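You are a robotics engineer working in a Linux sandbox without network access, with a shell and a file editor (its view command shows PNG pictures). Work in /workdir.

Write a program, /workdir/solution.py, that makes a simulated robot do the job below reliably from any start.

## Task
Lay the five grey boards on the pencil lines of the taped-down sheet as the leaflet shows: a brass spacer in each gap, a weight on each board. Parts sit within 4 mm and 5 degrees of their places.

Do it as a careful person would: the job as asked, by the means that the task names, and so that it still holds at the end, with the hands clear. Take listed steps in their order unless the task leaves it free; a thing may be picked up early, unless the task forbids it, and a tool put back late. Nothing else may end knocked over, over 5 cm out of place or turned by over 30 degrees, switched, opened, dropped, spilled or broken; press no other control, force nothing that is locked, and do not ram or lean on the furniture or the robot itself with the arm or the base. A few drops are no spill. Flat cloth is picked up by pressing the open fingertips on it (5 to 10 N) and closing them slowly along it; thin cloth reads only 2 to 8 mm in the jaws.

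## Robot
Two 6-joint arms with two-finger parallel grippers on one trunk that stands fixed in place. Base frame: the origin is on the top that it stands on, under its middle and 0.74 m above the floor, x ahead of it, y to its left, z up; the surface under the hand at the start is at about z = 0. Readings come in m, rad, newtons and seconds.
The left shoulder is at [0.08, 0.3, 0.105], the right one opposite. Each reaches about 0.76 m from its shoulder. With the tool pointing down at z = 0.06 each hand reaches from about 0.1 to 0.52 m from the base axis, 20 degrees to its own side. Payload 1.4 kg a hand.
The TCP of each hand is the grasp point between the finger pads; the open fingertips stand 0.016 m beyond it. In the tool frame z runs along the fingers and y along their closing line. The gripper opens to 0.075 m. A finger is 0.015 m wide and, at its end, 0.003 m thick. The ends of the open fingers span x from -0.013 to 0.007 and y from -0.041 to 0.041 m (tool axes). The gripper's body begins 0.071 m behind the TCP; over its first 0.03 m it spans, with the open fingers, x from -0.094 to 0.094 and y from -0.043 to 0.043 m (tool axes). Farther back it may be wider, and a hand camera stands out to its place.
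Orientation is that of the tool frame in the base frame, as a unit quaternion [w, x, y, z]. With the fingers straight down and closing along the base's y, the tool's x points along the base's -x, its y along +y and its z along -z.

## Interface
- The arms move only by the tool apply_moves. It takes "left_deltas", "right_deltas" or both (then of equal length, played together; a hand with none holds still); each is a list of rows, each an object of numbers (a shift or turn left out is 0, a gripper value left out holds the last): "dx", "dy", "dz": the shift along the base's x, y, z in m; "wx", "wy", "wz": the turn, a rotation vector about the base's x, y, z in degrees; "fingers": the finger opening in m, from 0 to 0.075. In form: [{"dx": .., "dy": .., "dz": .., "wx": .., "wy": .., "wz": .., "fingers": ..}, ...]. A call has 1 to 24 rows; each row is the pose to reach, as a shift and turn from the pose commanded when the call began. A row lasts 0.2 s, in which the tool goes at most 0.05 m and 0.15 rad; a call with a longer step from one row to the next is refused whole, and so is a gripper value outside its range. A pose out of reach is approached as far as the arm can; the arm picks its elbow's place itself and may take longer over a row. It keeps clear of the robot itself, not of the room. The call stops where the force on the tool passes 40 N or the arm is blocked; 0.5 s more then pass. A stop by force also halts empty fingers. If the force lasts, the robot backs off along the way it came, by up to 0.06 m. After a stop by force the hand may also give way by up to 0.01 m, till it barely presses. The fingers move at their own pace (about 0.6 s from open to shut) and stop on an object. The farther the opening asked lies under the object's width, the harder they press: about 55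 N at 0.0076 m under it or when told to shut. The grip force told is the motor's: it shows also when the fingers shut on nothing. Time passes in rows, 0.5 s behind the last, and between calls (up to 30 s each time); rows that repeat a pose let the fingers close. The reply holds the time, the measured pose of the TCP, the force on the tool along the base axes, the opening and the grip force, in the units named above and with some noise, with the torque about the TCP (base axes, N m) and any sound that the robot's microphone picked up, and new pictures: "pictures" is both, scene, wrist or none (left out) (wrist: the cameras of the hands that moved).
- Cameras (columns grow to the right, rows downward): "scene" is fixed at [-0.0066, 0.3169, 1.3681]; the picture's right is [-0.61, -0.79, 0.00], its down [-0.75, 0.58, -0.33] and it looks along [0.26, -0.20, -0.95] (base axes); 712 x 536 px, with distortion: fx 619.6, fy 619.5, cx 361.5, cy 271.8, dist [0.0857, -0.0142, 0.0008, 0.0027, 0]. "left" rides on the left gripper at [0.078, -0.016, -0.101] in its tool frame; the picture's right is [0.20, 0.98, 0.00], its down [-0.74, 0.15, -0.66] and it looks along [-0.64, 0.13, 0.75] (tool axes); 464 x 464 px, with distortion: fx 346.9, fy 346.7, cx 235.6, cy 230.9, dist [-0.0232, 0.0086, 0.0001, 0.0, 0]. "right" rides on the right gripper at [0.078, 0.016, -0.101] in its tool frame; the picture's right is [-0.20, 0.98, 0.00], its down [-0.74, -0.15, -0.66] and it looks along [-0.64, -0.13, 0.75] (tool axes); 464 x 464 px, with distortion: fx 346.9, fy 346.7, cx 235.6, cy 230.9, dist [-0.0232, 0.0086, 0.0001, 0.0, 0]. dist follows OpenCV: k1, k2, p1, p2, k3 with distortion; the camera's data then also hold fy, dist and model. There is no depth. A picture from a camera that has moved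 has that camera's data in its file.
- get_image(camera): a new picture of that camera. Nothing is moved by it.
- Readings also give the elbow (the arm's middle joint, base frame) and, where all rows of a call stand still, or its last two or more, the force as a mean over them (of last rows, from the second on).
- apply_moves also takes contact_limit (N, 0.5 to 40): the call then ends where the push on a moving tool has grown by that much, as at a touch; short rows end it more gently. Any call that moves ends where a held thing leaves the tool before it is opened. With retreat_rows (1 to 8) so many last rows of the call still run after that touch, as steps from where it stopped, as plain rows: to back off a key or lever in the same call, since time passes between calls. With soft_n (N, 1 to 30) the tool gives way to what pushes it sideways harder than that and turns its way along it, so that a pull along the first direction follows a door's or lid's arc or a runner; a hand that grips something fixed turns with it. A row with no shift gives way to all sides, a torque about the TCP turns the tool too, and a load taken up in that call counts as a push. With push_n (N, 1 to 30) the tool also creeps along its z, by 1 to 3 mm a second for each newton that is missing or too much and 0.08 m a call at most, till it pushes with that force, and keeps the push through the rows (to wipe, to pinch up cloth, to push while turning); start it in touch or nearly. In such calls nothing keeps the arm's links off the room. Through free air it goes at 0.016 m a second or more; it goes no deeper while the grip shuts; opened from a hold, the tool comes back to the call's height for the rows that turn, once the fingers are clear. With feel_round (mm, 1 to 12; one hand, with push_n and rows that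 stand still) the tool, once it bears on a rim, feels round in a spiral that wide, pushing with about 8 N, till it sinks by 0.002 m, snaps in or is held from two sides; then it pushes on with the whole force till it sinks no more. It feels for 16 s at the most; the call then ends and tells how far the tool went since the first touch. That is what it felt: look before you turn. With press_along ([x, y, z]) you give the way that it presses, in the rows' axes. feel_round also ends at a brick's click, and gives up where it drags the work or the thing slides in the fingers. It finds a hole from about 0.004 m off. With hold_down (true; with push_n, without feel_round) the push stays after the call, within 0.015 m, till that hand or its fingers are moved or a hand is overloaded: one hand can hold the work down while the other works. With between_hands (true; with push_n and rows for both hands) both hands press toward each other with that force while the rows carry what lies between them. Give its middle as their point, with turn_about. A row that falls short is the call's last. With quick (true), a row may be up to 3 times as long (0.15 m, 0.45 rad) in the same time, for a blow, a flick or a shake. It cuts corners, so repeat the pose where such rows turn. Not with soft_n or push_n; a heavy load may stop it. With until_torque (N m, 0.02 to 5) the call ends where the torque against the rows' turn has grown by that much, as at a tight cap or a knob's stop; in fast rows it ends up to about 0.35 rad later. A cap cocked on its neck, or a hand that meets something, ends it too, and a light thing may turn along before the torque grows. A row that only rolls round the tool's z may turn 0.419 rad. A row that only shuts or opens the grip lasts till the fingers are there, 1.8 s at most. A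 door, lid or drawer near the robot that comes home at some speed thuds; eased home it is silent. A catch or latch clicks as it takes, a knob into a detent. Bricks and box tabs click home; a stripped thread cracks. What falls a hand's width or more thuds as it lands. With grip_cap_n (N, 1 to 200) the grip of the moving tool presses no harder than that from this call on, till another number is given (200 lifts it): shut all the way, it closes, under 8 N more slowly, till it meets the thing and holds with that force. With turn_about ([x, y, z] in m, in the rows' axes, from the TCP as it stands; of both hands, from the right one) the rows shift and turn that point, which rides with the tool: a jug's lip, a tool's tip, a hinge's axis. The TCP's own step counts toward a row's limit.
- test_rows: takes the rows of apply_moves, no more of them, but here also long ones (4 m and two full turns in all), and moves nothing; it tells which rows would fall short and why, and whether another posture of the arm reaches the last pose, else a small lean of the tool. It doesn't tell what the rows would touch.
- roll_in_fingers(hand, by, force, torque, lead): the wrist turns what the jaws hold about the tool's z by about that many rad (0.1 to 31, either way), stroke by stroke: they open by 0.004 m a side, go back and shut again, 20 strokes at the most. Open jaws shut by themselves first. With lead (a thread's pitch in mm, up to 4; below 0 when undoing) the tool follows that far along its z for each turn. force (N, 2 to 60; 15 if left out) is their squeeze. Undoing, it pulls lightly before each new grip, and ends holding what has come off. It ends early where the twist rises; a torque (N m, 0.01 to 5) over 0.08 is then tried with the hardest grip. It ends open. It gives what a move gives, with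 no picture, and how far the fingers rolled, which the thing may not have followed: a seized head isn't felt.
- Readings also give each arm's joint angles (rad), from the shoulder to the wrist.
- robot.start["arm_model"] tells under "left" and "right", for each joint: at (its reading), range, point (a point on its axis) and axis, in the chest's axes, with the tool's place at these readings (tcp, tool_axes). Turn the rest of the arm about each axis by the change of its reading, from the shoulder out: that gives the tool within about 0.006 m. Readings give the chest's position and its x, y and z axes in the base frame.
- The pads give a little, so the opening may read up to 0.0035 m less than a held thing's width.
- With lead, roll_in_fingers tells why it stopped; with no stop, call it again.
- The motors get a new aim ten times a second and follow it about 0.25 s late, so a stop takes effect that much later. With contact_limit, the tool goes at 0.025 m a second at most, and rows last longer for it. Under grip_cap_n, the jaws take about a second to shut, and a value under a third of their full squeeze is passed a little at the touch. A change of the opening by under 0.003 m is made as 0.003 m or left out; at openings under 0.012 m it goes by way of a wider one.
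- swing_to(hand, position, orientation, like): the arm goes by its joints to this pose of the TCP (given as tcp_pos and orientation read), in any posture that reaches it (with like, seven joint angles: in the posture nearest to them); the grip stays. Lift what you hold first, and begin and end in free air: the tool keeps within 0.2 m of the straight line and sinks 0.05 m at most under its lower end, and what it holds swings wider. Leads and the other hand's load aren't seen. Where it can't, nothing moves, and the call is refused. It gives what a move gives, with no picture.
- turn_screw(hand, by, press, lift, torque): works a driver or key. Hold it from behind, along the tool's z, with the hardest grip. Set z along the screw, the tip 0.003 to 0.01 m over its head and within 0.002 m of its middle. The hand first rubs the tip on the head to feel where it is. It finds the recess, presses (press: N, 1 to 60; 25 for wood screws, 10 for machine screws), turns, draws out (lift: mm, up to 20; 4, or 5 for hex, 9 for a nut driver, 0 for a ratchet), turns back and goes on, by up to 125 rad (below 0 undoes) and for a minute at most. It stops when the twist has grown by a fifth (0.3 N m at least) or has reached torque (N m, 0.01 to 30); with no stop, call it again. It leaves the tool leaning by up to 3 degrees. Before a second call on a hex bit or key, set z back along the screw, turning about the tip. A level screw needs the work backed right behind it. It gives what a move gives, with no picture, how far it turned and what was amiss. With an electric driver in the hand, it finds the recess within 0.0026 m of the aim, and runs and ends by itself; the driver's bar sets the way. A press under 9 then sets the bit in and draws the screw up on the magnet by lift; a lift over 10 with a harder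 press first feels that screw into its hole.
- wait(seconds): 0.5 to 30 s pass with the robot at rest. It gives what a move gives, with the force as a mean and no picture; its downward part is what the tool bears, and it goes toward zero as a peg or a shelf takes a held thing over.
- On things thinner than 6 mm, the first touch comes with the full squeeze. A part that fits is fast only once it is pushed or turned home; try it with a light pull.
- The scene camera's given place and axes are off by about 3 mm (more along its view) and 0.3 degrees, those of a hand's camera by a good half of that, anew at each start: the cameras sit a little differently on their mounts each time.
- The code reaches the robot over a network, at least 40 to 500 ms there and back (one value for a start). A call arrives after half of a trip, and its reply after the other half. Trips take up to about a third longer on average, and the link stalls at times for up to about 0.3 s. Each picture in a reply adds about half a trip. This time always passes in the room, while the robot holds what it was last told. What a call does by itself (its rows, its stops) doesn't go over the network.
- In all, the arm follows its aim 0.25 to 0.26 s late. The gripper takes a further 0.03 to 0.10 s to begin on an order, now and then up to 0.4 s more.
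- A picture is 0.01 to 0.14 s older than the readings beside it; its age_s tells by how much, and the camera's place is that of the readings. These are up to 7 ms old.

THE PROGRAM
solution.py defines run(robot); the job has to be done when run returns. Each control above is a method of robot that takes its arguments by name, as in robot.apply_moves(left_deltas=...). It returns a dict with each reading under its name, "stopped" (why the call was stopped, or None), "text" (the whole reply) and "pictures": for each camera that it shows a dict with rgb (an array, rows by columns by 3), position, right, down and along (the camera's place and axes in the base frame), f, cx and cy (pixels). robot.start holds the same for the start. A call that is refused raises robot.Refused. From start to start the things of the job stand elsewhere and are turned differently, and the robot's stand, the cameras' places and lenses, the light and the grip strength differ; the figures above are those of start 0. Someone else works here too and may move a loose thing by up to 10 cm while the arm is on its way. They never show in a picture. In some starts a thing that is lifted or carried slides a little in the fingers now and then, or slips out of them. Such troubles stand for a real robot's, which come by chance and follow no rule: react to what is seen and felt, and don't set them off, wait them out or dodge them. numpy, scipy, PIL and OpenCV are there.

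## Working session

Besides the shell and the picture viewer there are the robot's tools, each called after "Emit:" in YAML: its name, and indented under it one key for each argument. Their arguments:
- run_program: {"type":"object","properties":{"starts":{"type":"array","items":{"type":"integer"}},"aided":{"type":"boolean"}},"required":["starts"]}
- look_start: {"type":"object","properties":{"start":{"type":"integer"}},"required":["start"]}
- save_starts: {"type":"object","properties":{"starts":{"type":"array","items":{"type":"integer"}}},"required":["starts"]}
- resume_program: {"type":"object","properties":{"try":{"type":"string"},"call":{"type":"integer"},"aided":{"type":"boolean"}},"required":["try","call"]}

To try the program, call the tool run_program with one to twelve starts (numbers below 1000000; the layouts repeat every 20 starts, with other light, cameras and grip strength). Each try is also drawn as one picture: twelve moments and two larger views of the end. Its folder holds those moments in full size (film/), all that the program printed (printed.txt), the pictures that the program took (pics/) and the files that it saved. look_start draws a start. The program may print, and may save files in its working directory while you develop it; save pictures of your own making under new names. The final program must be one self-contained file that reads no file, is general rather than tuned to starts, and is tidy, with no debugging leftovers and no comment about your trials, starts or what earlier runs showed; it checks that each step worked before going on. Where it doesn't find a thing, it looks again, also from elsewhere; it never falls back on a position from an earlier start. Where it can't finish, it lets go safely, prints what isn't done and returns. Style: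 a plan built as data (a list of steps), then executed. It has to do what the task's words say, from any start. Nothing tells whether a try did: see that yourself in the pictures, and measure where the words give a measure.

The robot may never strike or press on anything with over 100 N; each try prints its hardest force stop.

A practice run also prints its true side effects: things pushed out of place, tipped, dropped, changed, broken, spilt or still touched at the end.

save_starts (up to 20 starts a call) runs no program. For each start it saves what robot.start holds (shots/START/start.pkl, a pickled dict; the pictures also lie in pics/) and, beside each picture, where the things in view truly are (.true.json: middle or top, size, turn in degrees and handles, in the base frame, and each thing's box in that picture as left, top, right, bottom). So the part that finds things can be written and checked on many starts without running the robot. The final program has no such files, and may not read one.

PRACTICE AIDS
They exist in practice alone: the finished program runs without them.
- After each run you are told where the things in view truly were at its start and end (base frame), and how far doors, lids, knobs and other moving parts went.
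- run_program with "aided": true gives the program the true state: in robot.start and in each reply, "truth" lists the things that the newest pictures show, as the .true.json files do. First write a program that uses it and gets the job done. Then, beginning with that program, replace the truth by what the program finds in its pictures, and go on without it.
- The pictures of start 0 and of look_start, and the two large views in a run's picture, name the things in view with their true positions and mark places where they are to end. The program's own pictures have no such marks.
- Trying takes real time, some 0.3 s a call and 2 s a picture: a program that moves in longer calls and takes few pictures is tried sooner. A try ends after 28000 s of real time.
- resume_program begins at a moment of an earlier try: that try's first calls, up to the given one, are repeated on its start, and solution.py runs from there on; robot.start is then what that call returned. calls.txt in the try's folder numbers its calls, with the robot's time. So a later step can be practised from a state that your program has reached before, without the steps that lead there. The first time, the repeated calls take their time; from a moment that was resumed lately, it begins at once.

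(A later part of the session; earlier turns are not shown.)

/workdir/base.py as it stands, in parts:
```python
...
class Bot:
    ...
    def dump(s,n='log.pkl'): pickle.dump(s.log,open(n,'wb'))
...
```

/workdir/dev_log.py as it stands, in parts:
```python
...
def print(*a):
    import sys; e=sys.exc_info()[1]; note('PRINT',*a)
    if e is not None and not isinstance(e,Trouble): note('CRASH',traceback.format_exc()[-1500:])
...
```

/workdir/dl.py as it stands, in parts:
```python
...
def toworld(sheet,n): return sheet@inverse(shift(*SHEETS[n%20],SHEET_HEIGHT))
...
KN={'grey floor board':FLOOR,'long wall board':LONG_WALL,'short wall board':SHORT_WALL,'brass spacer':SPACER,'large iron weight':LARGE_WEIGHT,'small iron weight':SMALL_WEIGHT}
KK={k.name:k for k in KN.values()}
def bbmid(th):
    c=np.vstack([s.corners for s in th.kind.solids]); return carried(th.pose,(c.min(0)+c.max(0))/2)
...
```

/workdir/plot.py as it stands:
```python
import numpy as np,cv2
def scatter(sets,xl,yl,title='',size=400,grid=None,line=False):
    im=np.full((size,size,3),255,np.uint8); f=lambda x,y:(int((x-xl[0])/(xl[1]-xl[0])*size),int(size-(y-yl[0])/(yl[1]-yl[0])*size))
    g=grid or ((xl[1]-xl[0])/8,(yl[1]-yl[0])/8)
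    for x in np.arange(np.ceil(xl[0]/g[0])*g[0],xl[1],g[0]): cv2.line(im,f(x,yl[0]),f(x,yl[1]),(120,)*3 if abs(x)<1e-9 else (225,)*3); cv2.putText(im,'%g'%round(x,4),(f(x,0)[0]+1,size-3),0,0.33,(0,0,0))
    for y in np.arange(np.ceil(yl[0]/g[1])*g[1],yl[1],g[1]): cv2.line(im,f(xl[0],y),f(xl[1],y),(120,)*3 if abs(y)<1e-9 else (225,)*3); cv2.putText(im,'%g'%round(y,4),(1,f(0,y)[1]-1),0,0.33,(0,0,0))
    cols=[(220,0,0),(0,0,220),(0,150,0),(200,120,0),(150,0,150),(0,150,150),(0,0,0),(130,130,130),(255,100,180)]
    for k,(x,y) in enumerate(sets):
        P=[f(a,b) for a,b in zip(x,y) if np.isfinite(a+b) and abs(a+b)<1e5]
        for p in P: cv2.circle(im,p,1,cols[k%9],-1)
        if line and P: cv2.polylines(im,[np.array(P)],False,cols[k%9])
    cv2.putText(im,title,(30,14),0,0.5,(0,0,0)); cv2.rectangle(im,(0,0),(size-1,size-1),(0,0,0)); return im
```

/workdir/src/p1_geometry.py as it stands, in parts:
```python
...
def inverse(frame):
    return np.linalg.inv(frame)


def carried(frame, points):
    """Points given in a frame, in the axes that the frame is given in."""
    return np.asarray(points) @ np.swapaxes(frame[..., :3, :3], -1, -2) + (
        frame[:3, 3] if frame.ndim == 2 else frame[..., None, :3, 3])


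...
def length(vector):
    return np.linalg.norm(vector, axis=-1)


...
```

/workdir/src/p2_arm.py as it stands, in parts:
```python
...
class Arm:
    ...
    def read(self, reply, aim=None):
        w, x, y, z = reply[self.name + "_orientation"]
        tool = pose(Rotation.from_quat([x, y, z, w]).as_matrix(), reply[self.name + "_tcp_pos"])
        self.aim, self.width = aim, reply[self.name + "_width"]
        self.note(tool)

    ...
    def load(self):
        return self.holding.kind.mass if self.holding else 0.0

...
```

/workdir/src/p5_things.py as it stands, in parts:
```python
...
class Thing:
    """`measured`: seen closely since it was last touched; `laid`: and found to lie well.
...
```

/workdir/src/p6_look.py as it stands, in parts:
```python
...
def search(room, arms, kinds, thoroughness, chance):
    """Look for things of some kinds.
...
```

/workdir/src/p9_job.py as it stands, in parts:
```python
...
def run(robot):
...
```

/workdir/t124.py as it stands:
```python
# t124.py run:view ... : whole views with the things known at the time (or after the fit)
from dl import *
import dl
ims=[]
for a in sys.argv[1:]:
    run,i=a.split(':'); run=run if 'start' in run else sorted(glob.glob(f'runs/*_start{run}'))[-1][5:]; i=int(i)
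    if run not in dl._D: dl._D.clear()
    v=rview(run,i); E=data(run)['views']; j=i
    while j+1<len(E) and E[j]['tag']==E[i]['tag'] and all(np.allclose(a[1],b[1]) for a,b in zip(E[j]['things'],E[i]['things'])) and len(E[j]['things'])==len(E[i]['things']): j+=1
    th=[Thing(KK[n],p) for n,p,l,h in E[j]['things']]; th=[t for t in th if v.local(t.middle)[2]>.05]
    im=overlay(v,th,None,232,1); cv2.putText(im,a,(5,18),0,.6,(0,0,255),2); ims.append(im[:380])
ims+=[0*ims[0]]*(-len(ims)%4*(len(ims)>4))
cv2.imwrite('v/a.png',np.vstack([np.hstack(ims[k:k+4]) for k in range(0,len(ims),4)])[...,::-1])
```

```bash
cd /workdir && export OMP_NUM_THREADS=1 && python t74.py 046 | head -9; cat evs.sh; W=130 ./evs.sh 046 221 238 242 244 245 248 250 252
```

```text
                fbom    lwem    lwar    lwal    swaf    swan    sspf    sspl    sspr    sspn    swef    swel    swer    swen
046_start221 1.0/0.2 1.0/0.7 2.2/2.2 2.2/2.6 1.0/2.1 3.0/3.0 2.0/1.6 1.4/1.2 1.0/0.7 2.8/2.6 0.0/0.7 0.0/0.2 1.0/0.9 1.4/1.1
046_start238 1.0/1.2 1.4/1.2 1.4/1.0 1.0/1.4 1.0/1.3 0.0/1.0 1.4/2.6 1.0/1.6 1.4/1.0 0.0/0.5 0.0/0.5 1.4/1.1 2.2/2.8 3.6/2.7
046_start242 1.0/0.8 2.2/1.9 3.2/2.9 1.4/1.8 2.0/2.2 1.0/1.4 2.0/1.2 0.0/1.1 1.4/1.3 1.0/0.9 1.4/1.2 1.4/1.4 2.2/1.9 2.2/1.9
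046_start244 0.0/0.8 0.0/0.3 1.0/1.3 1.4/1.2 2.2/2.1 1.0/0.8 1.0/0.3 2.2/0.9 3.2/2.5 2.2/2.3 2.0/2.8 1.0/1.0 0.0/0.1 2.2/2.0
046_start245 1.0/1.0 1.0/0.6 1.0/1.2 1.0/0.7 1.0/0.4 2.0/1.4 1.0/1.2 2.2/1.6 1.4/0.5 1.4/0.7 2.2/2.1 2.0/1.5 1.0/1.6 0.0/0.3
046_start248 0.0/1.4 0.0/0.6 2.2/2.6 1.0/0.3 1.0/1.0 2.0/1.8 2.2/0.8 1.4/1.0 1.4/1.6 2.0/1.6 2.8/2.3 0.0/0.4 1.0/0.7 1.4/1.7
046_start250 1.0/0.9 0.0/0.8 0.0/0.4 2.0/1.7 3.2/2.8 2.0/2.5 2.0/1.4 0.0/0.2 1.4/0.9 1.0/1.7 1.4/1.5 2.0/1.9 1.0/0.7 1.4/0.7
046_start252 1.0/1.2 0.0/0.4 2.2/1.8 2.0/2.0 2.0/2.7 1.4/1.8 2.0/1.7 1.0/1.3 2.0/2.5 0.0/0.2 0.0/0.3 1.0/1.7 2.0/1.9 2.0/1.1
#!/bin/bash
# evs.sh RUNPREFIX starts... : trouble lines only
p=$1; shift
for s in "$@"; do echo "== $s"; python ev.py ${p}_start$s 0 99999 40 | sed -E -e 's/the left arm stopped short \(dropped\)//g' -e 's/=> ([0-9.]*) \[[^]]*\] \[[^]]*\]/=>\1/g' -e 's/NOWAY (left|right) \[[^]]*\] \[[^]]*\]/NW/g' -e 's/<[0-9]+ TEXT None heard: thud[^>]*>/thud/g' -e 's/PRINT //g; s/the (left|right) //g; s/the fingers did not get hold of the [a-z]* [a-z]*/nohold/g; s/ is not where it was thought to be/ gone/g' | grep -E "!|END|CRASH" | cut -c1-${W:-260}; done
== 221
340 spR: Rc9t28w12 l110(.43,3mm,2°) !the spacer gone stock14
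539 REVIEW stock14 flagged 8 11 l170(.84,1mm,1°) =>0.75 l172(.89,0mm,1°) =>0.30 !All steps are done. END 174 views
== 238
383 spN: Lc6t25w12 l116(.47,3mm,14°) !the spacer gone stock14
550 REVIEW stock14 flagged 11 l169(.91,0mm,1°) =>0.40 !All steps are done. END 171 views
== 242
576 smweN: Rc5t45w18 l175(.93,2mm,1°) w16.7 <586 STOP stopped in row 14 (right hand): the> !arm stopped short (stopped in row 14 (
611 smweN: Rc3t30w18 l186(.90,1mm,8°) <622 STOP stopped in row 6 (right hand): the > !arm stopped short (stopped in row 6 (right h
642 smweN: Lc3t30w18 l194(.87,1mm,3°) w16.7 <654 STOP stopped in row 4 (left hand): the h> !arm stopped short (stopped in row 4 (l
696 REVIEW stock14 flagged !All steps are done. END 214 views
== 244
492 REVIEW stock14 flagged !All steps are done. END 153 views
== 245
446 spN: Lc60t47w12 l136(.81,4mm,0°) w11.4 p138(.48,1mm,3°) !the spacer cannot be set down as it is held stock14 l143(.84,5mm,2°) 
620 smweR: Lc3t31w18 l193(.91,1mm,5°) <629 STOP stopped in row 6 (left hand): the h> !arm stopped short (stopped in row 6 (left ha
669 smweN: Lc3t30w18 l205(.89,3mm,1°) w16.9 <679 STOP stopped in row 13 (left hand): the > !arm stopped short (stopped in row 13 (
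721 REVIEW stock14 flagged 10 12 l223(.88,0mm,1°) =>0.30 l225(.89,0mm,0°) =>0.14 !All steps are done. END 227 views
== 248
606 REVIEW stock14 flagged 13 l185(.89,0mm,0°) =>0.40 !All steps are done. END 187 views
== 250
174 laweM: Rc3t38w18 l61(.45,2mm,3°) !the large weight gone stock13
622 REVIEW stock14 flagged 7 13 l189(.87,0mm,0°) =>0.71 l191(.90,1mm,1°) =>0.40 !All steps are done. END 193 views
== 252
198 lowaR: Lc114t20w50 l69(.93,2mm,0°) w49.6 <210 STOP stopped in row 19 (left hand): the > !arm stopped short (stopped in row 19 
316 shwaN: Lc111t1w50 l99(.94,2mm,1°) w49.6 <326 STOP stopped in row 11 (left hand): the > !arm stopped short (stopped in row 11 (
591 smweN: Rc3t39w18 l174(.92,2mm,3°) w16.8 p176(.41,1mm,1°) p176(.56,2mm,1°) p176(.56,1mm,1°) p177(.55,3mm,3°) put l178(.08,7mm,3
639 smweN: Rc2t0w18 l189(.65,0mm,2°) w16.8 <649 STOP stopped in row 3 (right hand): the > !arm stopped short (stopped in row 3 (ri
686 smweN: Lc2t15w18 l202(.48,1mm,4°) !the small weight gone stock14 l209(.89,1mm,3°) =>0.30 l211(.88,0mm,3°) =>0.61 l213(.88,1mm,
743 REVIEW stock14 flagged 13 l226(.87,1mm,6°) =>0.08 !All steps are done. END 228 views
```

```bash
cd /workdir && export OMP_NUM_THREADS=1 && python ev.py 046_start242 570 700 110 | cut -c1-520; echo; python ev.py 046_start245 615 720 110 | cut -c1-420; echo; python ev.py 046_start252 585 760 110 | cut -c1-520
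```

```text
 put l173(.81,2mm,2°) => 0.47 [1.8 0.5 -0.0] [-0.1 -0.2 -1.9]
576 smweN: Rc5t45w18 l175(.93,2mm,1°) w16.7 <586 STOP stopped in row 14 (right hand): the held thing left the tool; the commanded pose is now the measured one > !the right arm stopped short (stopped in row 14 (right hand): the held  stock14 l182(.81,1mm,2°) => 0.44 [-1.1 1.3 0.1] [0.2 0.2 0.2] l184(.88,0mm,3°) => 0.37 [-0.1 0.4 0.1] [2.4 1.0 -0.2]
611 smweN: Rc3t30w18 l186(.90,1mm,8°) <622 STOP stopped in row 6 (right hand): the held thing left the tool; the commanded pose is now the measured one s> !the right arm stopped short (stopped in row 6 (right hand): the held t stock14
642 smweN: Lc3t30w18 l194(.87,1mm,3°) w16.7 <654 STOP stopped in row 4 (left hand): the held thing left the tool; the commanded pose is now the measured one st> !the left arm stopped short (stopped in row 4 (left hand): the held thi stock14 l201(.88,1mm,1°) => 0.27 [0.9 0.2 -0.1] [-1.5 -0.6 0.1]
674 smweN: Lc2t20w18 l203(.85,1mm,6°) w16.7 p205(.71,2mm,1°) p206(.80,2mm,2°) put l207(.73,2mm,3°) => 0.47 [-1.3 -1.4 -0.1] [-0.0 0.1 -3.0]
696 REVIEW

 put l191(.79,2mm,5°) => 0.36 [0.1 -1.5 -0.0] [0.0 -0.0 -5.0]
620 smweR: Lc3t31w18 l193(.91,1mm,5°) <629 STOP stopped in row 6 (left hand): the held thing left the tool; the commanded pose is now the measured one st> !the left arm stopped short (stopped in row 6 (left hand): the held thi stock14
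644 smweR: Rc4t39w18 l199(.92,1mm,4°) w16.9 p201(.74,2mm,2°) p202(.69,1mm,0°) put l203(.77,1mm,3°) => 0.39 [-1.1 -1.0 -0.0] [0.4 -0.1 -2.5]
669 smweN: Lc3t30w18 l205(.89,3mm,1°) w16.9 <679 STOP stopped in row 13 (left hand): the held thing left the tool; the commanded pose is now the measured one h> !the left arm stopped short (stopped in row 13 (left hand): the held th stock14 l212(.90,1mm,6°) => 0.15 [-0.1 0.1 -0.3] [1.0 -0.2 0.1]
699 smweN: Lc2t10w18 l214(.90,1mm,2°) w16.9 p216(.66,3mm,4°) p217(.77,0mm,0°) put

 put l172(.79,2mm,0°) => 0.49 [-0.3 2.0 0.0] [0.3 -0.2 -0.1]
591 smweN: Rc3t39w18 l174(.92,2mm,3°) w16.8 p176(.41,1mm,1°) p176(.56,2mm,1°) p176(.56,1mm,1°) p177(.55,3mm,3°) put l178(.08,7mm,3°) !the small weight is not where it was thought to be stock14 l185(.86,1mm,1°) => 0.46 [0.6 1.7 0.3] [0.5 -0.8 0.5] l187(.87,1mm,1°) => 0.36 [0.6 0.1 0.2] [2.0 0.5 -0.2]
639 smweN: Rc2t0w18 l189(.65,0mm,2°) w16.8 <649 STOP stopped in row 3 (right hand): the held thing left the tool; the commanded pose is now the measured one s> !the right arm stopped short (stopped in row 3 (right hand): the held t p191(.00,0mm,0°) p192(.03,0mm,0°) put stock14 l198(.88,0mm,0°) => 0.37 [0.7 0.2 0.3] [1.8 0.4 -0.1] l200(.90,1mm,9°) => 0.10 [0.3 0.3 -0.5] [5.3 0.0 0.4]
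686 smweN: Lc2t15w18 l202(.48,1mm,4°) !the small weight is not where it was thought to be stock14 l209(.89,1mm,3°) => 0.30 [0.3 -0.2 -0.3] [-0.7 0.2 -0.0] l211(.88,0mm,3°) => 0.61 [-0.9 1.7 0.5] [-0.7 -0.9 0.1] l213(.88,1mm,1°) => 0.09 [-0.1 0.3 -0.0] [6.3 -0.7 0.2]
721 smweN: Rc2t20w18 l215(.89,0mm,4°) w16.8 p217(.78,1mm,1°) p218(.77,0mm,1°) put l219(.92,1mm,1°) => 0.28 [1.0 -0.3 0.1] [0.1 0.2 -0.7]
743 REVIEW stock14 flagged 13 l226(.87,1mm,6°) => 0.08 [0.3 0.1 0.6] [0.3 -0.4 0.6]
```

```bash
cd /workdir && export OMP_NUM_THREADS=1 && awk '$1>=589 && $1<=690' runs/046_start252/events.txt | cut -c1-260; python t124.py 046_start252:176 046_start252:177 046_start252:179 046_start252:190 046_start252:191 046_start252:192 046_start252:202 046_start252:203
```

```text
  591   1286   fit locate small weight [172, 173] 0.79 [0.3 -2.0 0.0] [-0.3 0.2 -0.1]
  591   1286   => fault 0.49 [-0.3 2.0 0.0] [0.3 -0.2 -0.1]
  591   1286 ADVANCE small weight (near)
  591   1286 MOVE small weight [623.9 -279.8 14.1] right cost 3 tilt 39 w 0.018 final
  595   1292   fit locate small weight [174, 175] 0.92 [1.1 -0.0 -1.2] [-0.0 0.0 3.0]
  600   1303   picked, width 0.0168
  603   1311   fit put small weight [176] 0.41 [0.3 0.6 0.4] [-0.5 -0.2 0.1]
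  603   1311   fit put small weight [176] 0.56 [1.4 0.4 0.4] [-0.4 0.8 0.1]
  603   1311   fit put small weight [176] 0.56 [-0.7 0.6 0.1] [-0.6 -0.6 0.3]
  605   1315   fit put small weight [177] 0.55 [2.9 1.4 -1.1] [-1.2 2.6 0.2]
  609   1323   put
  613   1332   fit locate small weight [178, 179] 0.08 [-6.4 -2.9 -0.0] [-0.1 -0.0 -2.8]
  613   1332 PRINT lay small weight (near): the small weight is not where it was thought to be
  630   1367 stock 185 fbo lwa lwa lwe ssp ssp ssp ssp swa swa swe swe swe swe
  634   1378   fit locate long wall [185, 186] 0.86 [0.3 -0.9 0.2] [1.4 0.5 0.1]
  634   1378   => fault 0.46 [0.6 1.7 0.3] [0.5 -0.8 0.5]
  639   1390   fit locate spacer [187, 188] 0.87 [-0.3 -0.5 0.5] [0.8 -0.1 -0.3]
  639   1390   => fault 0.36 [0.6 0.1 0.2] [2.0 0.5 -0.2]
  639   1390 ADVANCE small weight (near)
  639   1390 MOVE small weight [267.1 64.6 27.1] right cost 2 tilt 0 w 0.018 final
  643   1399   fit locate small weight [189, 190] 0.65 [0.3 0.1 -0.3] [-0.2 -0.4 -2.2]
  648   1411   picked, width 0.0168
  649   1412 STOP stopped in row 3 (right hand): the held thing left the tool; the commanded pose is now the measured one stopped in row 3 (right hand): the held thing left the tool; the commanded pose is now the measured one 0.0748 0.0011
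  649   1412 PRINT lay small weight (near): the right arm stopped short (stopped in row 3 (right hand): the held thing left the tool; the commanded pose is now the measured one)
  652   1415   fit put small weight [191] 0.00 [0.0 0.0 0.0] [0.0 0.0 0.0]
  657   1426   fit put small weight [192] 0.03 [0.1 0.0 0.0] [-0.0 0.1 -0.0]
  661   1435   put
  678   1470 stock 198 fbo lwa lwa lwe ssp ssp ssp ssp swa swa swe swe swe swe
  682   1480   fit locate spacer [198, 199] 0.88 [0.1 0.0 0.2] [-0.2 -0.2 0.0]
  682   1480   => fault 0.37 [0.7 0.2 0.3] [1.8 0.4 -0.1]
  686   1490   fit locate spacer [200, 201] 0.90 [-0.2 0.1 -1.0] [-0.8 8.5 -0.1]
  686   1490   => fault 0.10 [0.3 0.3 -0.5] [5.3 0.0 0.4]
  686   1490 ADVANCE small weight (near)
  686   1490 MOVE small weight [263.2 55.8 27.2] left cost 2 tilt 15 w 0.018 final
```

View /workdir/v/a.png

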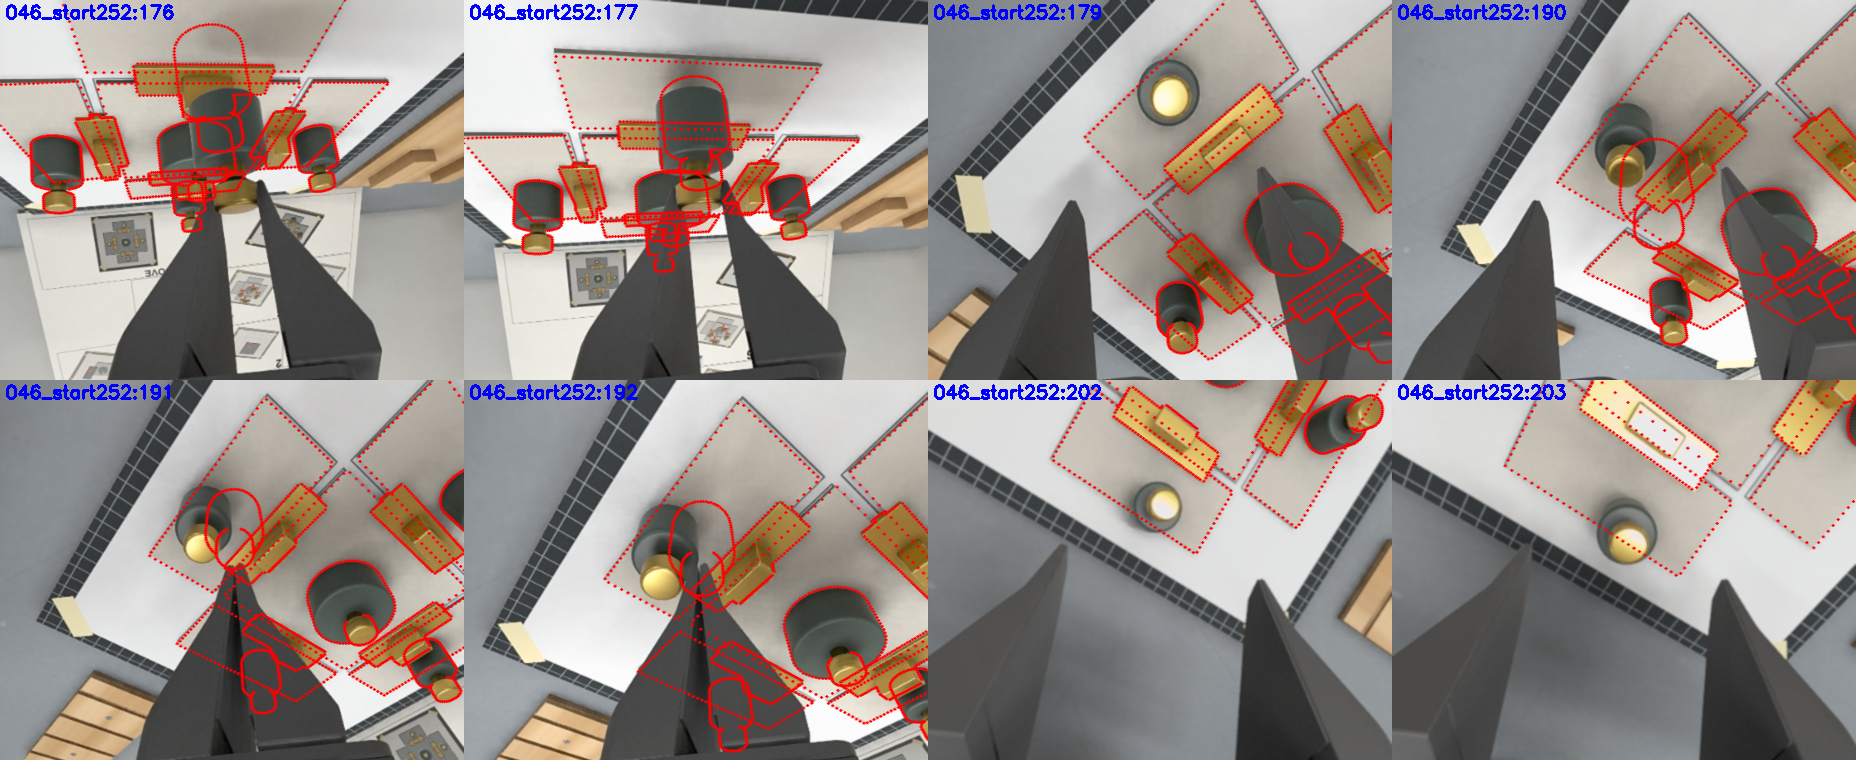

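```bash
cd /workdir && export OMP_NUM_THREADS=1 && sed -n 95,281p src/p2_arm.py; cat > t161.py <<'E'
import gzip,pickle,sys,numpy as np
d=pickle.load(gzip.open(f'runs/{sys.argv[1]}/small.gz'))
for i in range(int(sys.argv[2]),int(sys.argv[3])):
    e=d['views'][i]; p=np.array(sys.argv[5:7],float) if len(sys.argv)>5 else None
    print(i,e['call'],e['name'],e['width'],[(t['centre'],t.get('tilt')) for t in e['truth'] or [] if sys.argv[4] in t['name'] and (p is None or np.linalg.norm(np.array(t['centre'])[:2]-p)<.05)])
E
python t161.py 046_start252 176 204 "small iron" .276 .06 | grep "(\["
```

```text
class Arm:
    """One arm. It takes and gives true poses, and makes up for the friction in its joints."""

    def __init__(self, robot, name):
        self.robot, self.name = robot, name
        self.side = 1 if name == "left" else -1
        self.foot = shift(0.06, 0.3 * self.side, 0)
        self.errors, self.sightings = USUAL_ERRORS.copy(), []
        self.doubt = np.diag(ERROR_SPREAD.ravel() ** 2)
        self.trim = np.zeros(6)
        self.holding = self.held = None  # a thing, and its pose in the tool frame
        self.white = self.sight = None  # the paper's colour in its pictures, and their free field
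        self.read(robot.start)
        self.nominal_mount = (inverse(self.foot @ forward(self.side, self.joints)[0])
                              @ camera_pose(robot.start["pictures"][name]))

    def read(self, reply, aim=None):
        w, x, y, z = reply[self.name + "_orientation"]
        tool = pose(Rotation.from_quat([x, y, z, w]).as_matrix(), reply[self.name + "_tcp_pos"])
        self.aim, self.width = aim, reply[self.name + "_width"]
        self.note(tool)

    def note(self, reading):
        """Take in the tool's pose as the motors tell it."""
        self.joints = backward(self.side, inverse(self.foot) @ reading)[0]
        self.aim = self.joints if self.aim is None else self.aim
        self.tool = self.tool_at(self.joints, self.aim - self.joints)
        if self.holding:
            self.holding.pose = self.tool @ self.held

    @property
    def load(self):
        return self.holding.kind.mass if self.holding else 0.0

    # From readings to true poses and back.

    def true_joints(self, joints, push, errors):
        """Where the joints truly stand at some readings; `push` is how far their aims lead."""
        offset, flex, play, lag, stand = errors[:5]

        def slackened(joints, load):
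            torques = gravity_torques(self.side, joints, load)
            return joints + offset + flex * torques + play * np.tanh(torques / 0.05)

        lean = pose(turn(stand[:3]))
        back = forward(self.side, HOME)[0] - lean @ forward(self.side, slackened(HOME, 0))[0]
        return bent(self.side, slackened(joints, self.load) + lag * np.tanh(push / 1e-3),
                    shift(back[:3, 3]) @ lean)

    def stand(self, errors):
        return shift(errors[4, 3:]) @ self.foot

    def tool_at(self, joints, push=0.0, errors=None):
        errors = self.errors if errors is None else errors
        return self.stand(errors) @ forward(self.side, self.true_joints(joints, push, errors))[0]

    def mount(self, errors=None):
        """The camera's pose in the tool frame."""
        return nudged(self.nominal_mount, (self.errors if errors is None else errors)[5])

    def solve(self, tool):
        """Joint readings for true tool poses, and how far (rad) each keeps from a limit."""
        def leeway(joints):
            return np.minimum(joints - JOINT_LOW, JOINT_HIGH - joints).min(-1)

        true, stretch = backward(self.side, inverse(self.stand(self.errors)) @ tool)
        joints = true - self.errors[0]
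        near = (stretch > 0) & (leeway(joints) > -0.2)
        for _ in range(4 * near.any()):
            joints[near] += true[near] - self.true_joints(joints[near], 0.0, self.errors)
        return joints, np.minimum(leeway(joints), 8 * stretch)

    def camera_at(self, joints, push, errors):
        return self.tool_at(joints, push, errors) @ self.mount(errors)

    def calibrate(self, camera):
        """Take in that the camera is now seen to have this true pose."""
        self.sightings.append((self.joints, self.aim - self.joints, camera))
        joints, pushes, cameras = (np.array(column) for column in zip(*self.sightings))
        ahead = shift(0, 0, 0.15)

        def misfit(scaled):
            errors = USUAL_ERRORS + scaled.reshape(-1, 6) * ERROR_SPREAD
            reckoned = self.camera_at(joints, pushes, errors)
            return (difference(reckoned @ ahead, cameras @ ahead) / SIGHTING_NOISE).ravel()

        scaled = ((self.errors - USUAL_ERRORS) / ERROR_SPREAD).ravel()
        ones = np.eye(scaled.size)
        for _ in range(3):
            now = misfit(scaled)
            slopes = np.array([misfit(scaled + 1e-3 * one) - now for one in ones]).T / 1e-3
            weights = 1 / (1 + (now / 3) ** 2) if len(joints) > 5 else np.ones(now.size)
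            certainty = slopes.T * weights @ slopes + ones
            scaled = scaled - np.linalg.solve(certainty, slopes.T * weights @ now + scaled)
        self.errors = USUAL_ERRORS + scaled.reshape(-1, 6) * ERROR_SPREAD
        self.doubt = np.linalg.inv(certainty) * np.outer(ERROR_SPREAD, ERROR_SPREAD)
        self.tool = self.tool_at(self.joints, self.aim - self.joints)

    # Moving.

    def send(self, aims, fingers=None, step=0.04, **options):
        """Command the joints through these aims, in rows that are short enough."""
        rows, last = [], self.aim
        for aim in aims:
            for count in itertools.count(1):
                part = np.linspace(last, aim, count + 1)
                tools = forward(self.side, part)[0]
                steps = difference(tools[1:], tools[:-1])
                if length(steps[:, 3:]).max() < step and length(steps[:, :3]).max() < 0.14:
                    break
            rows += list(part[1:])
            last = aim
        for first in range(0, len(rows), 24):
            part = np.array(rows[first:first + 24])
            steps = difference(forward(self.side, part)[0], forward(self.side, self.aim)[0])
            names = ("wx", "wy", "wz", "dx", "dy", "dz")
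            deltas = [dict(zip(names, (row / ([DEG] * 3 + [1] * 3)).tolist())) for row in steps]
            if fingers is not None:
                deltas = [dict(row, fingers=float(fingers)) for row in deltas]
            try:
                reply = self.robot.apply_moves(**{self.name + "_deltas": deltas}, **options)
            except self.robot.Refused as refusal:
                raise Trouble(f"a move of the {self.name} arm was refused ({refusal})") from None
            stopped = reply["stopped"] or ("out of reach" in reply["text"] and "out of reach")
            self.read(reply, None if stopped else part[-1])
            if stopped:
                raise Trouble(f"the {self.name} arm stopped short ({stopped})")

    def sag(self, joints):
        """How far the joints' aims have to lead to bear the load."""
        empty, laden = (gravity_torques(self.side, joints, load) for load in (0, self.load))
        return (empty - laden) / STIFFNESS + self.trim

    def follow(self, path, **options):
        """Pass through joint readings; each joint's aim leads by its friction."""
        path = np.array(path)
        leads = STICTION / 2 * np.tanh(np.diff(path, axis=0, prepend=[self.joints]) / 2e-3)
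        self.send(path + leads + self.sag(path), **options)

    def postures(self, tools):
        """Joint readings that reach tool poses, or very nearly so."""
        joints, room = self.solve(np.asarray(tools))
        if room.min() < -0.02:
            raise Trouble(f"the {self.name} arm cannot reach there")
        return np.clip(joints, JOINT_LOW + 0.005, JOINT_HIGH - 0.005)

    def glide(self, tool, step=0.012, **options):
        """Move the tool in a straight line."""
        self.follow(self.postures(line(self.tool, tool, step)), **options)

    def ease(self, tools, shake=1.8, rest=8, **options):
        """Move through poses while a fading shake keeps the joints from sticking."""
        path = self.postures([*tools, *[tools[-1]] * rest])
        rows = np.arange(len(path))
        sizes = np.interp(rows - len(path), [-rest - 2, -2, -1], [shake, 0.5, 0])
        shakes = np.outer(sizes * (-1) ** rows, STICTION * [1, 1, 1, -1, 1, 1])
        self.send(path + shakes + self.sag(path), **options)

    def settle(self, tool, within=1.5 * MM, **options):
        """Come to rest at a pose in free air, and learn what the aims need for that."""
        for _ in range(4):
            self.ease(line(self.tool, tool, 0.008), **options)
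            miss = length(difference(tool, self.tool)[3:])
            if miss < 0.012:
                lack = self.postures(tool) - self.joints
                self.trim = np.clip(self.trim + 0.6 * lack, -0.03, 0.03)
            if miss < within:
                break
        if miss > within + 4 * MM:
            self.trim = np.zeros(6)
            raise Trouble(f"the {self.name} hand is held up by something")

    def grip(self, fingers, **options):
        self.send([self.aim] * 2, fingers=fingers, **options)

    def relax(self):
        """Stop pressing on whatever the tool touches."""
        self.send([self.joints + self.trim])

    def find_aim(self):
        """After a mishap the aim is in doubt: it is where the arm comes to rest in free air."""
        self.trim = np.zeros(6)
        self.ease([self.tool_at(self.aim)])
        self.aim = self.joints


176 603 right 0.0168 [([0.276, 0.061, 0.073], 1)]
177 605 right 0.017 [([0.264, 0.056, 0.052], 6)]
178 611 right 0.0745 [([0.265, 0.055, 0.036], 0)]
179 613 right 0.0745 [([0.265, 0.055, 0.036], 0)]
180 621 left 0.0748 [([0.265, 0.055, 0.036], 0)]
181 623 left 0.0748 [([0.265, 0.055, 0.036], 0)]
182 626 right 0.0745 [([0.265, 0.055, 0.036], 0)]
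183 628 right 0.0745 [([0.265, 0.055, 0.036], 0)]
184 630 right 0.0745 [([0.265, 0.055, 0.036], 0)]
185 632 right 0.0745 [([0.265, 0.055, 0.036], 0)]
186 634 right 0.0745 [([0.265, 0.055, 0.036], 0)]
187 636 right 0.0745 [([0.265, 0.055, 0.036], 0)]
188 639 right 0.0745 [([0.265, 0.055, 0.036], 0)]
189 641 right 0.0745 [([0.265, 0.055, 0.036], 0)]
190 643 right 0.0745 [([0.265, 0.055, 0.036], 0)]
191 652 right 0.0011 [([0.264, 0.05, 0.036], 0)]
192 657 right 0.0011 [([0.264, 0.05, 0.036], 0)]
193 669 left 0.0748 [([0.261, 0.046, 0.036], 0)]
194 671 left 0.0748 [([0.261, 0.046, 0.036], 0)]
195 674 right 0.0748 [([0.261, 0.046, 0.036], 0)]
196 676 right 0.0748 [([0.261, 0.046, 0.036], 0)]
197 678 right 0.0748 [([0.261, 0.046, 0.036], 0)]
198 680 right 0.0748 [([0.261, 0.046, 0.036], 0)]
199 682 right 0.0748 [([0.261, 0.046, 0.036], 0)]
200 684 right 0.0748 [([0.261, 0.046, 0.036], 0)]
201 686 right 0.0748 [([0.261, 0.046, 0.036], 0)]
202 690 left 0.0748 [([0.261, 0.046, 0.036], 0)]
203 692 left 0.0748 [([0.261, 0.046, 0.036], 0)]
```

```bash
cd /workdir && export OMP_NUM_THREADS=1 && cat > t162.py <<'E'
import gzip,pickle,glob,re,numpy as np
from collections import Counter,defaultdict
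W=defaultdict(list); F=[]
for f in sorted(glob.glob('runs/0[2-9]*/events.txt')):
    L=open(f).read().split('\n'); kind=None
    for i,l in enumerate(L):
        m=re.search(r'MOVE (.*?) \[.*?\] (\w+) .* w ([\d.]+)',l)
        if m: kind,arm,w=m[1],m[2],m[3]
        if 'picked, width' in l and kind=='floor board': F.append(float(l.split()[-1])*1e3)
        if 'picked, width' in l and w=='0.004': W['plate'].append(float(l.split()[-1])*1e3)
        if 'STOP' in l and 'left the tool' in l:
            ww=float(l.split()[-2 if arm=='left' else -1])*1e3
            nxt=[x for x in L[i+2:i+3]][0]
            W[kind].append('%.1f'%ww+('*'+f[5:17] if 'put' in nxt else ''))
for k,v in W.items(): print(k,Counter(v))
print(sorted(Counter(np.round(F,1).tolist()).items()))
E
python t162.py; sed -n 80,140p dl.py; cat t86.py
```

```text
large weight Counter({'0.0': 2})
long wall Counter({'21.0': 2, '22.1': 1, '25.0': 1, '20.9': 1, '25.2': 1, '21.4': 1})
floor board Counter({'0.0': 1})
short wall Counter({'38.6*024_start159': 1, '35.4*029_start171': 1, '21.2': 1, '41.8': 1, '23.8': 1, '39.1': 1, '30.7': 1, '33.7': 1, '20.6': 1})
plate Counter({3.9: 3, 3.8: 2, 4.2: 1, 4.4: 1})
spacer Counter({'0.0': 9, '0.3': 1})
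small weight Counter({'0.0': 9, '0.8': 1, '1.1*046_start252': 1})
[(1.8, 7), (1.9, 28), (2.0, 36), (2.1, 12), (2.2, 4), (74.9, 1), (75.0, 1)]
    return d,sc,V,T
_D={}
def data(run):
    import os,gzip; f=f'/workdir/runs/{run}/data.pkl'
    if run not in _D: _D[run]=pickle.load(open(f,'rb') if os.path.exists(f) else gzip.open(f[:-8]+'small.gz'))
    return _D[run]
def rview(run,i):
    d=data(run); e=d['views'][i]; v=mkview(e,mat=[carried(d['sheet'],rectangle(MAT,MAT))]*(not __import__('os').environ.get('NOMAT'))); v.index=i; v.run=run
    if 'drift' in e: v.camera=inverse(e['drift'])@v.camera
    v.W=toworld(d['sheet'],int(run.split('start')[1])); return v
def truething(v,kind,near):
    c=[t for t in v.e['truth'] if KN.get(t['name']) is kind]
    if not c: return None
    t=min(c,key=lambda t:length(carried(v.W,t['centre'])-near)); at=carried(v.W,t['centre'])
    if length(at-near)>0.03: return None
    R=v.W[:3,:3]@about(Z,(t['yaw']+90)*DEG)
    if kind is FLOOR and t['tilt']>60: R=R@about(X,90*DEG)
    th=Thing(kind,pose(R)); th.pose[:3,3]+=at-bbmid(th); th.t=t; return th
def jobat(run,call):
    """offline job restored at the checkpoint nearest to a call"""
    d=data(run); n=int(run.split('start')[1]); k=min(d['points'],key=lambda c:abs(c-call)); p=pickle.loads(d['points'][k]); job=Job(FakeRobot(n))
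    for a,e,(pic,free) in zip(job.arms,p['arms'],p['sights']):
        a.__dict__.update(e); a.sight=View(dict(pic,rgb=np.zeros((464,464,3),np.uint8)),np.eye(4)); a.sight.free=np.unpackbits(free)[:464*464].reshape(464,464)>0
    job.room=Room(p['sheet'],job.arms,p['white']); job.room.full=np.unpackbits(p['full'])[:job.room.full.size].reshape(ROOM_CELLS)>0
    job.room.things=[Thing(KK[nm],e[0],*([False]*(len(e)==3)+e[1:])) for nm,*e in p['things']]; job.layout=Layout(p['sheet']); job.layout.parts={PLAN[k]:job.room.things[i] for k,i in p['parts'].items()}
    return job
def listing(room): return '; '.join('%s %s t%.0f'%(t.kind.name[0]+t.kind.name.split()[-1][:2],(t.middle*1e3).round(),np.arccos(min(1,abs(t.pose[2,2])))/DEG) for t in room.things)
from dl import *
run=sys.argv[1]; d=data(run); ims=[]
for i in map(int,sys.argv[2:]):
    f=next(f for f in d['fits'] if i in f[2]); th=Thing(KK[f[1]],f[4]); row=[]
    for k in f[2]:
        v=rview(run,k); row.append(overlay(v,[th],th.middle,90,2)); t=truething(v,th.kind,th.middle)
    if t: print(i,'fit',(bbmid(th)*1e3).round(1),'yaw %.0f'%(np.arctan2(th.pose[1,0],th.pose[0,0])/DEG),'tilt %.0f'%(np.arccos(th.pose[2,2])/DEG),'true',(bbmid(t)*1e3).round(1),t.t['yaw'],t.t['tilt'])
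    ims.append(np.vstack(row))
cv2.imwrite('v/a.png',np.hstack(ims)[...,::-1])
```

```bash
cd /workdir && export OMP_NUM_THREADS=1 && cat > t163.py <<'E'
# errors of in-hand fits
from dl import *
import gzip
from collections import defaultdict
R=[]
for f in sorted(glob.glob('runs/03[2-9]*/small.gz')+glob.glob('runs/0[4-9]*/small.gz')):
    d=pickle.load(gzip.open(f)); run=f[5:-9]
    if d['sheet'] is None or not d['fits']: continue
    W=toworld(d['sheet'],int(run.split('start')[1])); G=defaultdict(list)
    for t in d['fits']:
        if t[0]=='put': G[t[2][0]].append(t)
    for i,fs in G.items():
        e=d['views'][i]; k=KK[fs[0][1]]; held,b=fs[0][4:6]
        for t in fs[1:]:
            if t[5]>max(b+.1,.55): held,b=t[4:6]
        if b<=.35: held=fs[0][3]
        T=inverse(e.get('drift',np.eye(4)))@e['tool']; c=[carried(W,t['centre']) for t in e['truth'] or [] if KN.get(t['name']) is k]
        if not c: continue
        m0=bbmid(Thing(k,T@fs[0][3])); tr=min(c,key=lambda x:length(x-m0))
        if length(tr-m0)>.04: continue
        er=[length(bbmid(Thing(k,T@h))-tr)*1e3 for h in (fs[0][3],fs[0][4],held)]
        R.append((run,i,k.name,fs[0][5],b,*er))
pickle.dump(R,open('hold.pkl','wb'))
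for k in KK:
    a=np.array([r[3:] for r in R if r[2]==k])
    if len(a): print(k,len(a),'median',np.median(a,0).round(2),'low',(a[:,0]<.5).sum(),'err>4',(a[:,2:]>4).sum(0))
for r in R:
    if r[3]<.5 and r[2][-4:]!='wall' or r[-1]>5: print(r[0],r[1],r[2],'%.2f %.2f  prior %.1f first %.1f final %.1f'%r[3:])
E
python t163.py
```

```text
long wall 234 median [0.75 0.75 0.84 0.69 0.69] low 15 err>4 [9 6 5]
short wall 211 median [0.75 0.75 0.78 0.67 0.67] low 13 err>4 [2 1 1]
spacer 493 median [0.81 0.81 1.33 1.24 1.23] low 31 err>4 [29 24 23]
large weight 113 median [0.85 0.85 0.81 0.71 0.71] low 0 err>4 [3 0 0]
small weight 381 median [0.78 0.78 1.29 1.05 1.05] low 12 err>4 [11  9 12]
036_start204 158 small weight 0.41 0.58  prior 2.8 first 2.4 final 6.9
036_start204 159 small weight 0.62 0.62  prior 5.5 first 5.3 final 5.3
036_start219 113 spacer 0.30 0.30  prior 1.2 first 0.7 final 1.2
036_start219 125 spacer 0.41 0.41  prior 0.8 first 0.5 final 0.5
036_start219 136 spacer 0.25 0.76  prior 5.3 first 5.3 final 2.6
036_start233 112 spacer 0.00 0.00  prior 14.1 first 14.1 final 14.1
036_start233 113 spacer 0.00 0.00  prior 13.5 first 13.5 final 13.5
036_start233 124 spacer 0.32 0.32  prior 6.8 first 6.5 final 6.8
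036_start233 125 spacer 0.40 0.40  prior 5.3 first 5.0 final 5.0
037_start200 176 spacer 0.21 0.78  prior 5.1 first 4.9 final 1.1
037_start210 119 spacer 0.18 0.18  prior 3.1 first 3.2 final 3.1
037_start210 120 spacer 0.17 0.17  prior 4.0 first 3.7 final 4.0
037_start220 139 spacer 0.42 0.42  prior 2.8 first 2.3 final 2.3
037_start229 149 spacer 0.47 0.59  prior 1.8 first 1.5 final 6.3
037_start229 150 spacer 0.57 0.57  prior 6.6 first 6.3 final 6.3
037_start229 186 small weight 0.34 0.34  prior 2.4 first 1.6 final 2.4
037_start229 187 small weight 0.38 0.38  prior 1.7 first 0.9 final 0.9
037_start241 108 spacer 0.72 0.72  prior 8.2 first 8.1 final 8.1
037_start241 114 spacer 0.33 0.73  prior 8.5 first 9.4 final 7.9
037_start241 115 spacer 0.74 0.74  prior 5.5 first 5.6 final 5.6
037_start241 121 spacer 0.34 0.34  prior 0.6 first 2.0 final 0.6
037_start241 138 spacer 0.56 0.56  prior 9.2 first 9.0 final 9.0
037_start241 139 spacer 0.59 0.59  prior 10.0 first 9.7 final 9.7
037_start241 144 spacer 0.42 0.42  prior 6.5 first 5.5 final 5.5
037_start241 145 spacer 0.40 0.40  prior 4.4 first 4.2 final 4.2
037_start258 132 spacer 0.20 0.20  prior 0.7 first 0.6 final 0.7
037_start258 137 spacer 0.26 0.26  prior 2.7 first 3.0 final 2.7
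037_start258 138 spacer 0.26 0.58  prior 2.7 first 2.2 final 8.2
037_start258 178 small weight 0.35 0.59  prior 0.7 first 0.4 final 5.5
037_start258 179 small weight 0.76 0.76  prior 6.4 first 6.5 final 6.5
038_start223 107 spacer 0.60 0.60  prior 8.4 first 7.7 final 7.7
038_start223 108 spacer 0.61 0.61  prior 7.4 first 7.0 final 7.0
038_start234 102 spacer 0.19 0.19  prior 0.1 first 0.3 final 0.1
038_start239 84 short wall 0.00 0.00  prior 36.9 first 36.9 final 36.9
040_start201 116 spacer 0.74 0.74  prior 7.2 first 7.2 final 7.2
040_start201 129 spacer 0.50 0.50  prior 0.9 first 1.2 final 1.2
040_start205 128 spacer 0.47 0.47  prior 2.1 first 1.1 final 1.1
040_start209 167 small weight 0.37 0.37  prior 1.1 first 0.6 final 0.6
040_start209 168 small weight 0.39 0.39  prior 1.2 first 1.1 final 1.1
040_start209 171 small weight 0.49 0.49  prior 1.2 first 1.4 final 1.4
040_start209 172 small weight 0.44 0.44  prior 1.5 first 1.7 final 1.7
041_start213 20 long wall 0.01 0.01  prior 35.8 first 35.8 final 35.8
041_start213 21 long wall 0.26 0.26  prior 8.9 first 8.9 final 8.9
041_start213 30 long wall 0.35 0.35  prior 5.7 first 5.3 final 5.3
042_start213 8 long wall 0.23 0.23  prior 5.8 first 4.9 final 5.8
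042_start213 9 long wall 0.29 0.29  prior 5.8 first 5.4 final 5.8
043_start214 119 spacer 0.36 0.36  prior 0.9 first 1.2 final 1.2
043_start224 139 small weight 0.47 0.59  prior 1.5 first 1.3 final 7.8
043_start224 140 small weight 0.75 0.75  prior 6.4 first 5.3 final 5.3
043_start230 138 spacer 0.24 0.24  prior 2.5 first 2.6 final 2.5
043_start230 139 spacer 0.24 0.24  prior 2.2 first 2.2 final 2.2
043_start240 119 spacer 0.48 0.62  prior 1.8 first 1.4 final 3.8
046_start221 100 spacer 0.75 0.75  prior 8.4 first 9.1 final 9.1
046_start221 124 spacer 0.22 0.64  prior 11.5 first 11.2 final 2.9
046_start244 128 small weight 0.38 0.74  prior 6.2 first 4.9 final 3.1
046_start245 138 spacer 0.48 0.48  prior 3.6 first 3.8 final 3.8
046_start248 110 spacer 0.25 0.25  prior 0.8 first 0.7 final 0.8
046_start248 139 spacer 0.63 0.63  prior 5.6 first 5.3 final 5.3
046_start248 140 spacer 0.61 0.61  prior 5.5 first 5.3 final 5.3
046_start250 132 spacer 0.19 0.19  prior 1.9 first 2.0 final 1.9
046_start250 133 spacer 0.22 0.22  prior 2.1 first 2.2 final 2.1
046_start252 176 small weight 0.41 0.56  prior 2.1 first 2.2 final 13.4
046_start252 177 small weight 0.55 0.55  prior 13.2 first 12.0 final 12.0
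046_start252 192 small weight 0.03 0.03  prior 17.9 first 17.9 final 17.9
```

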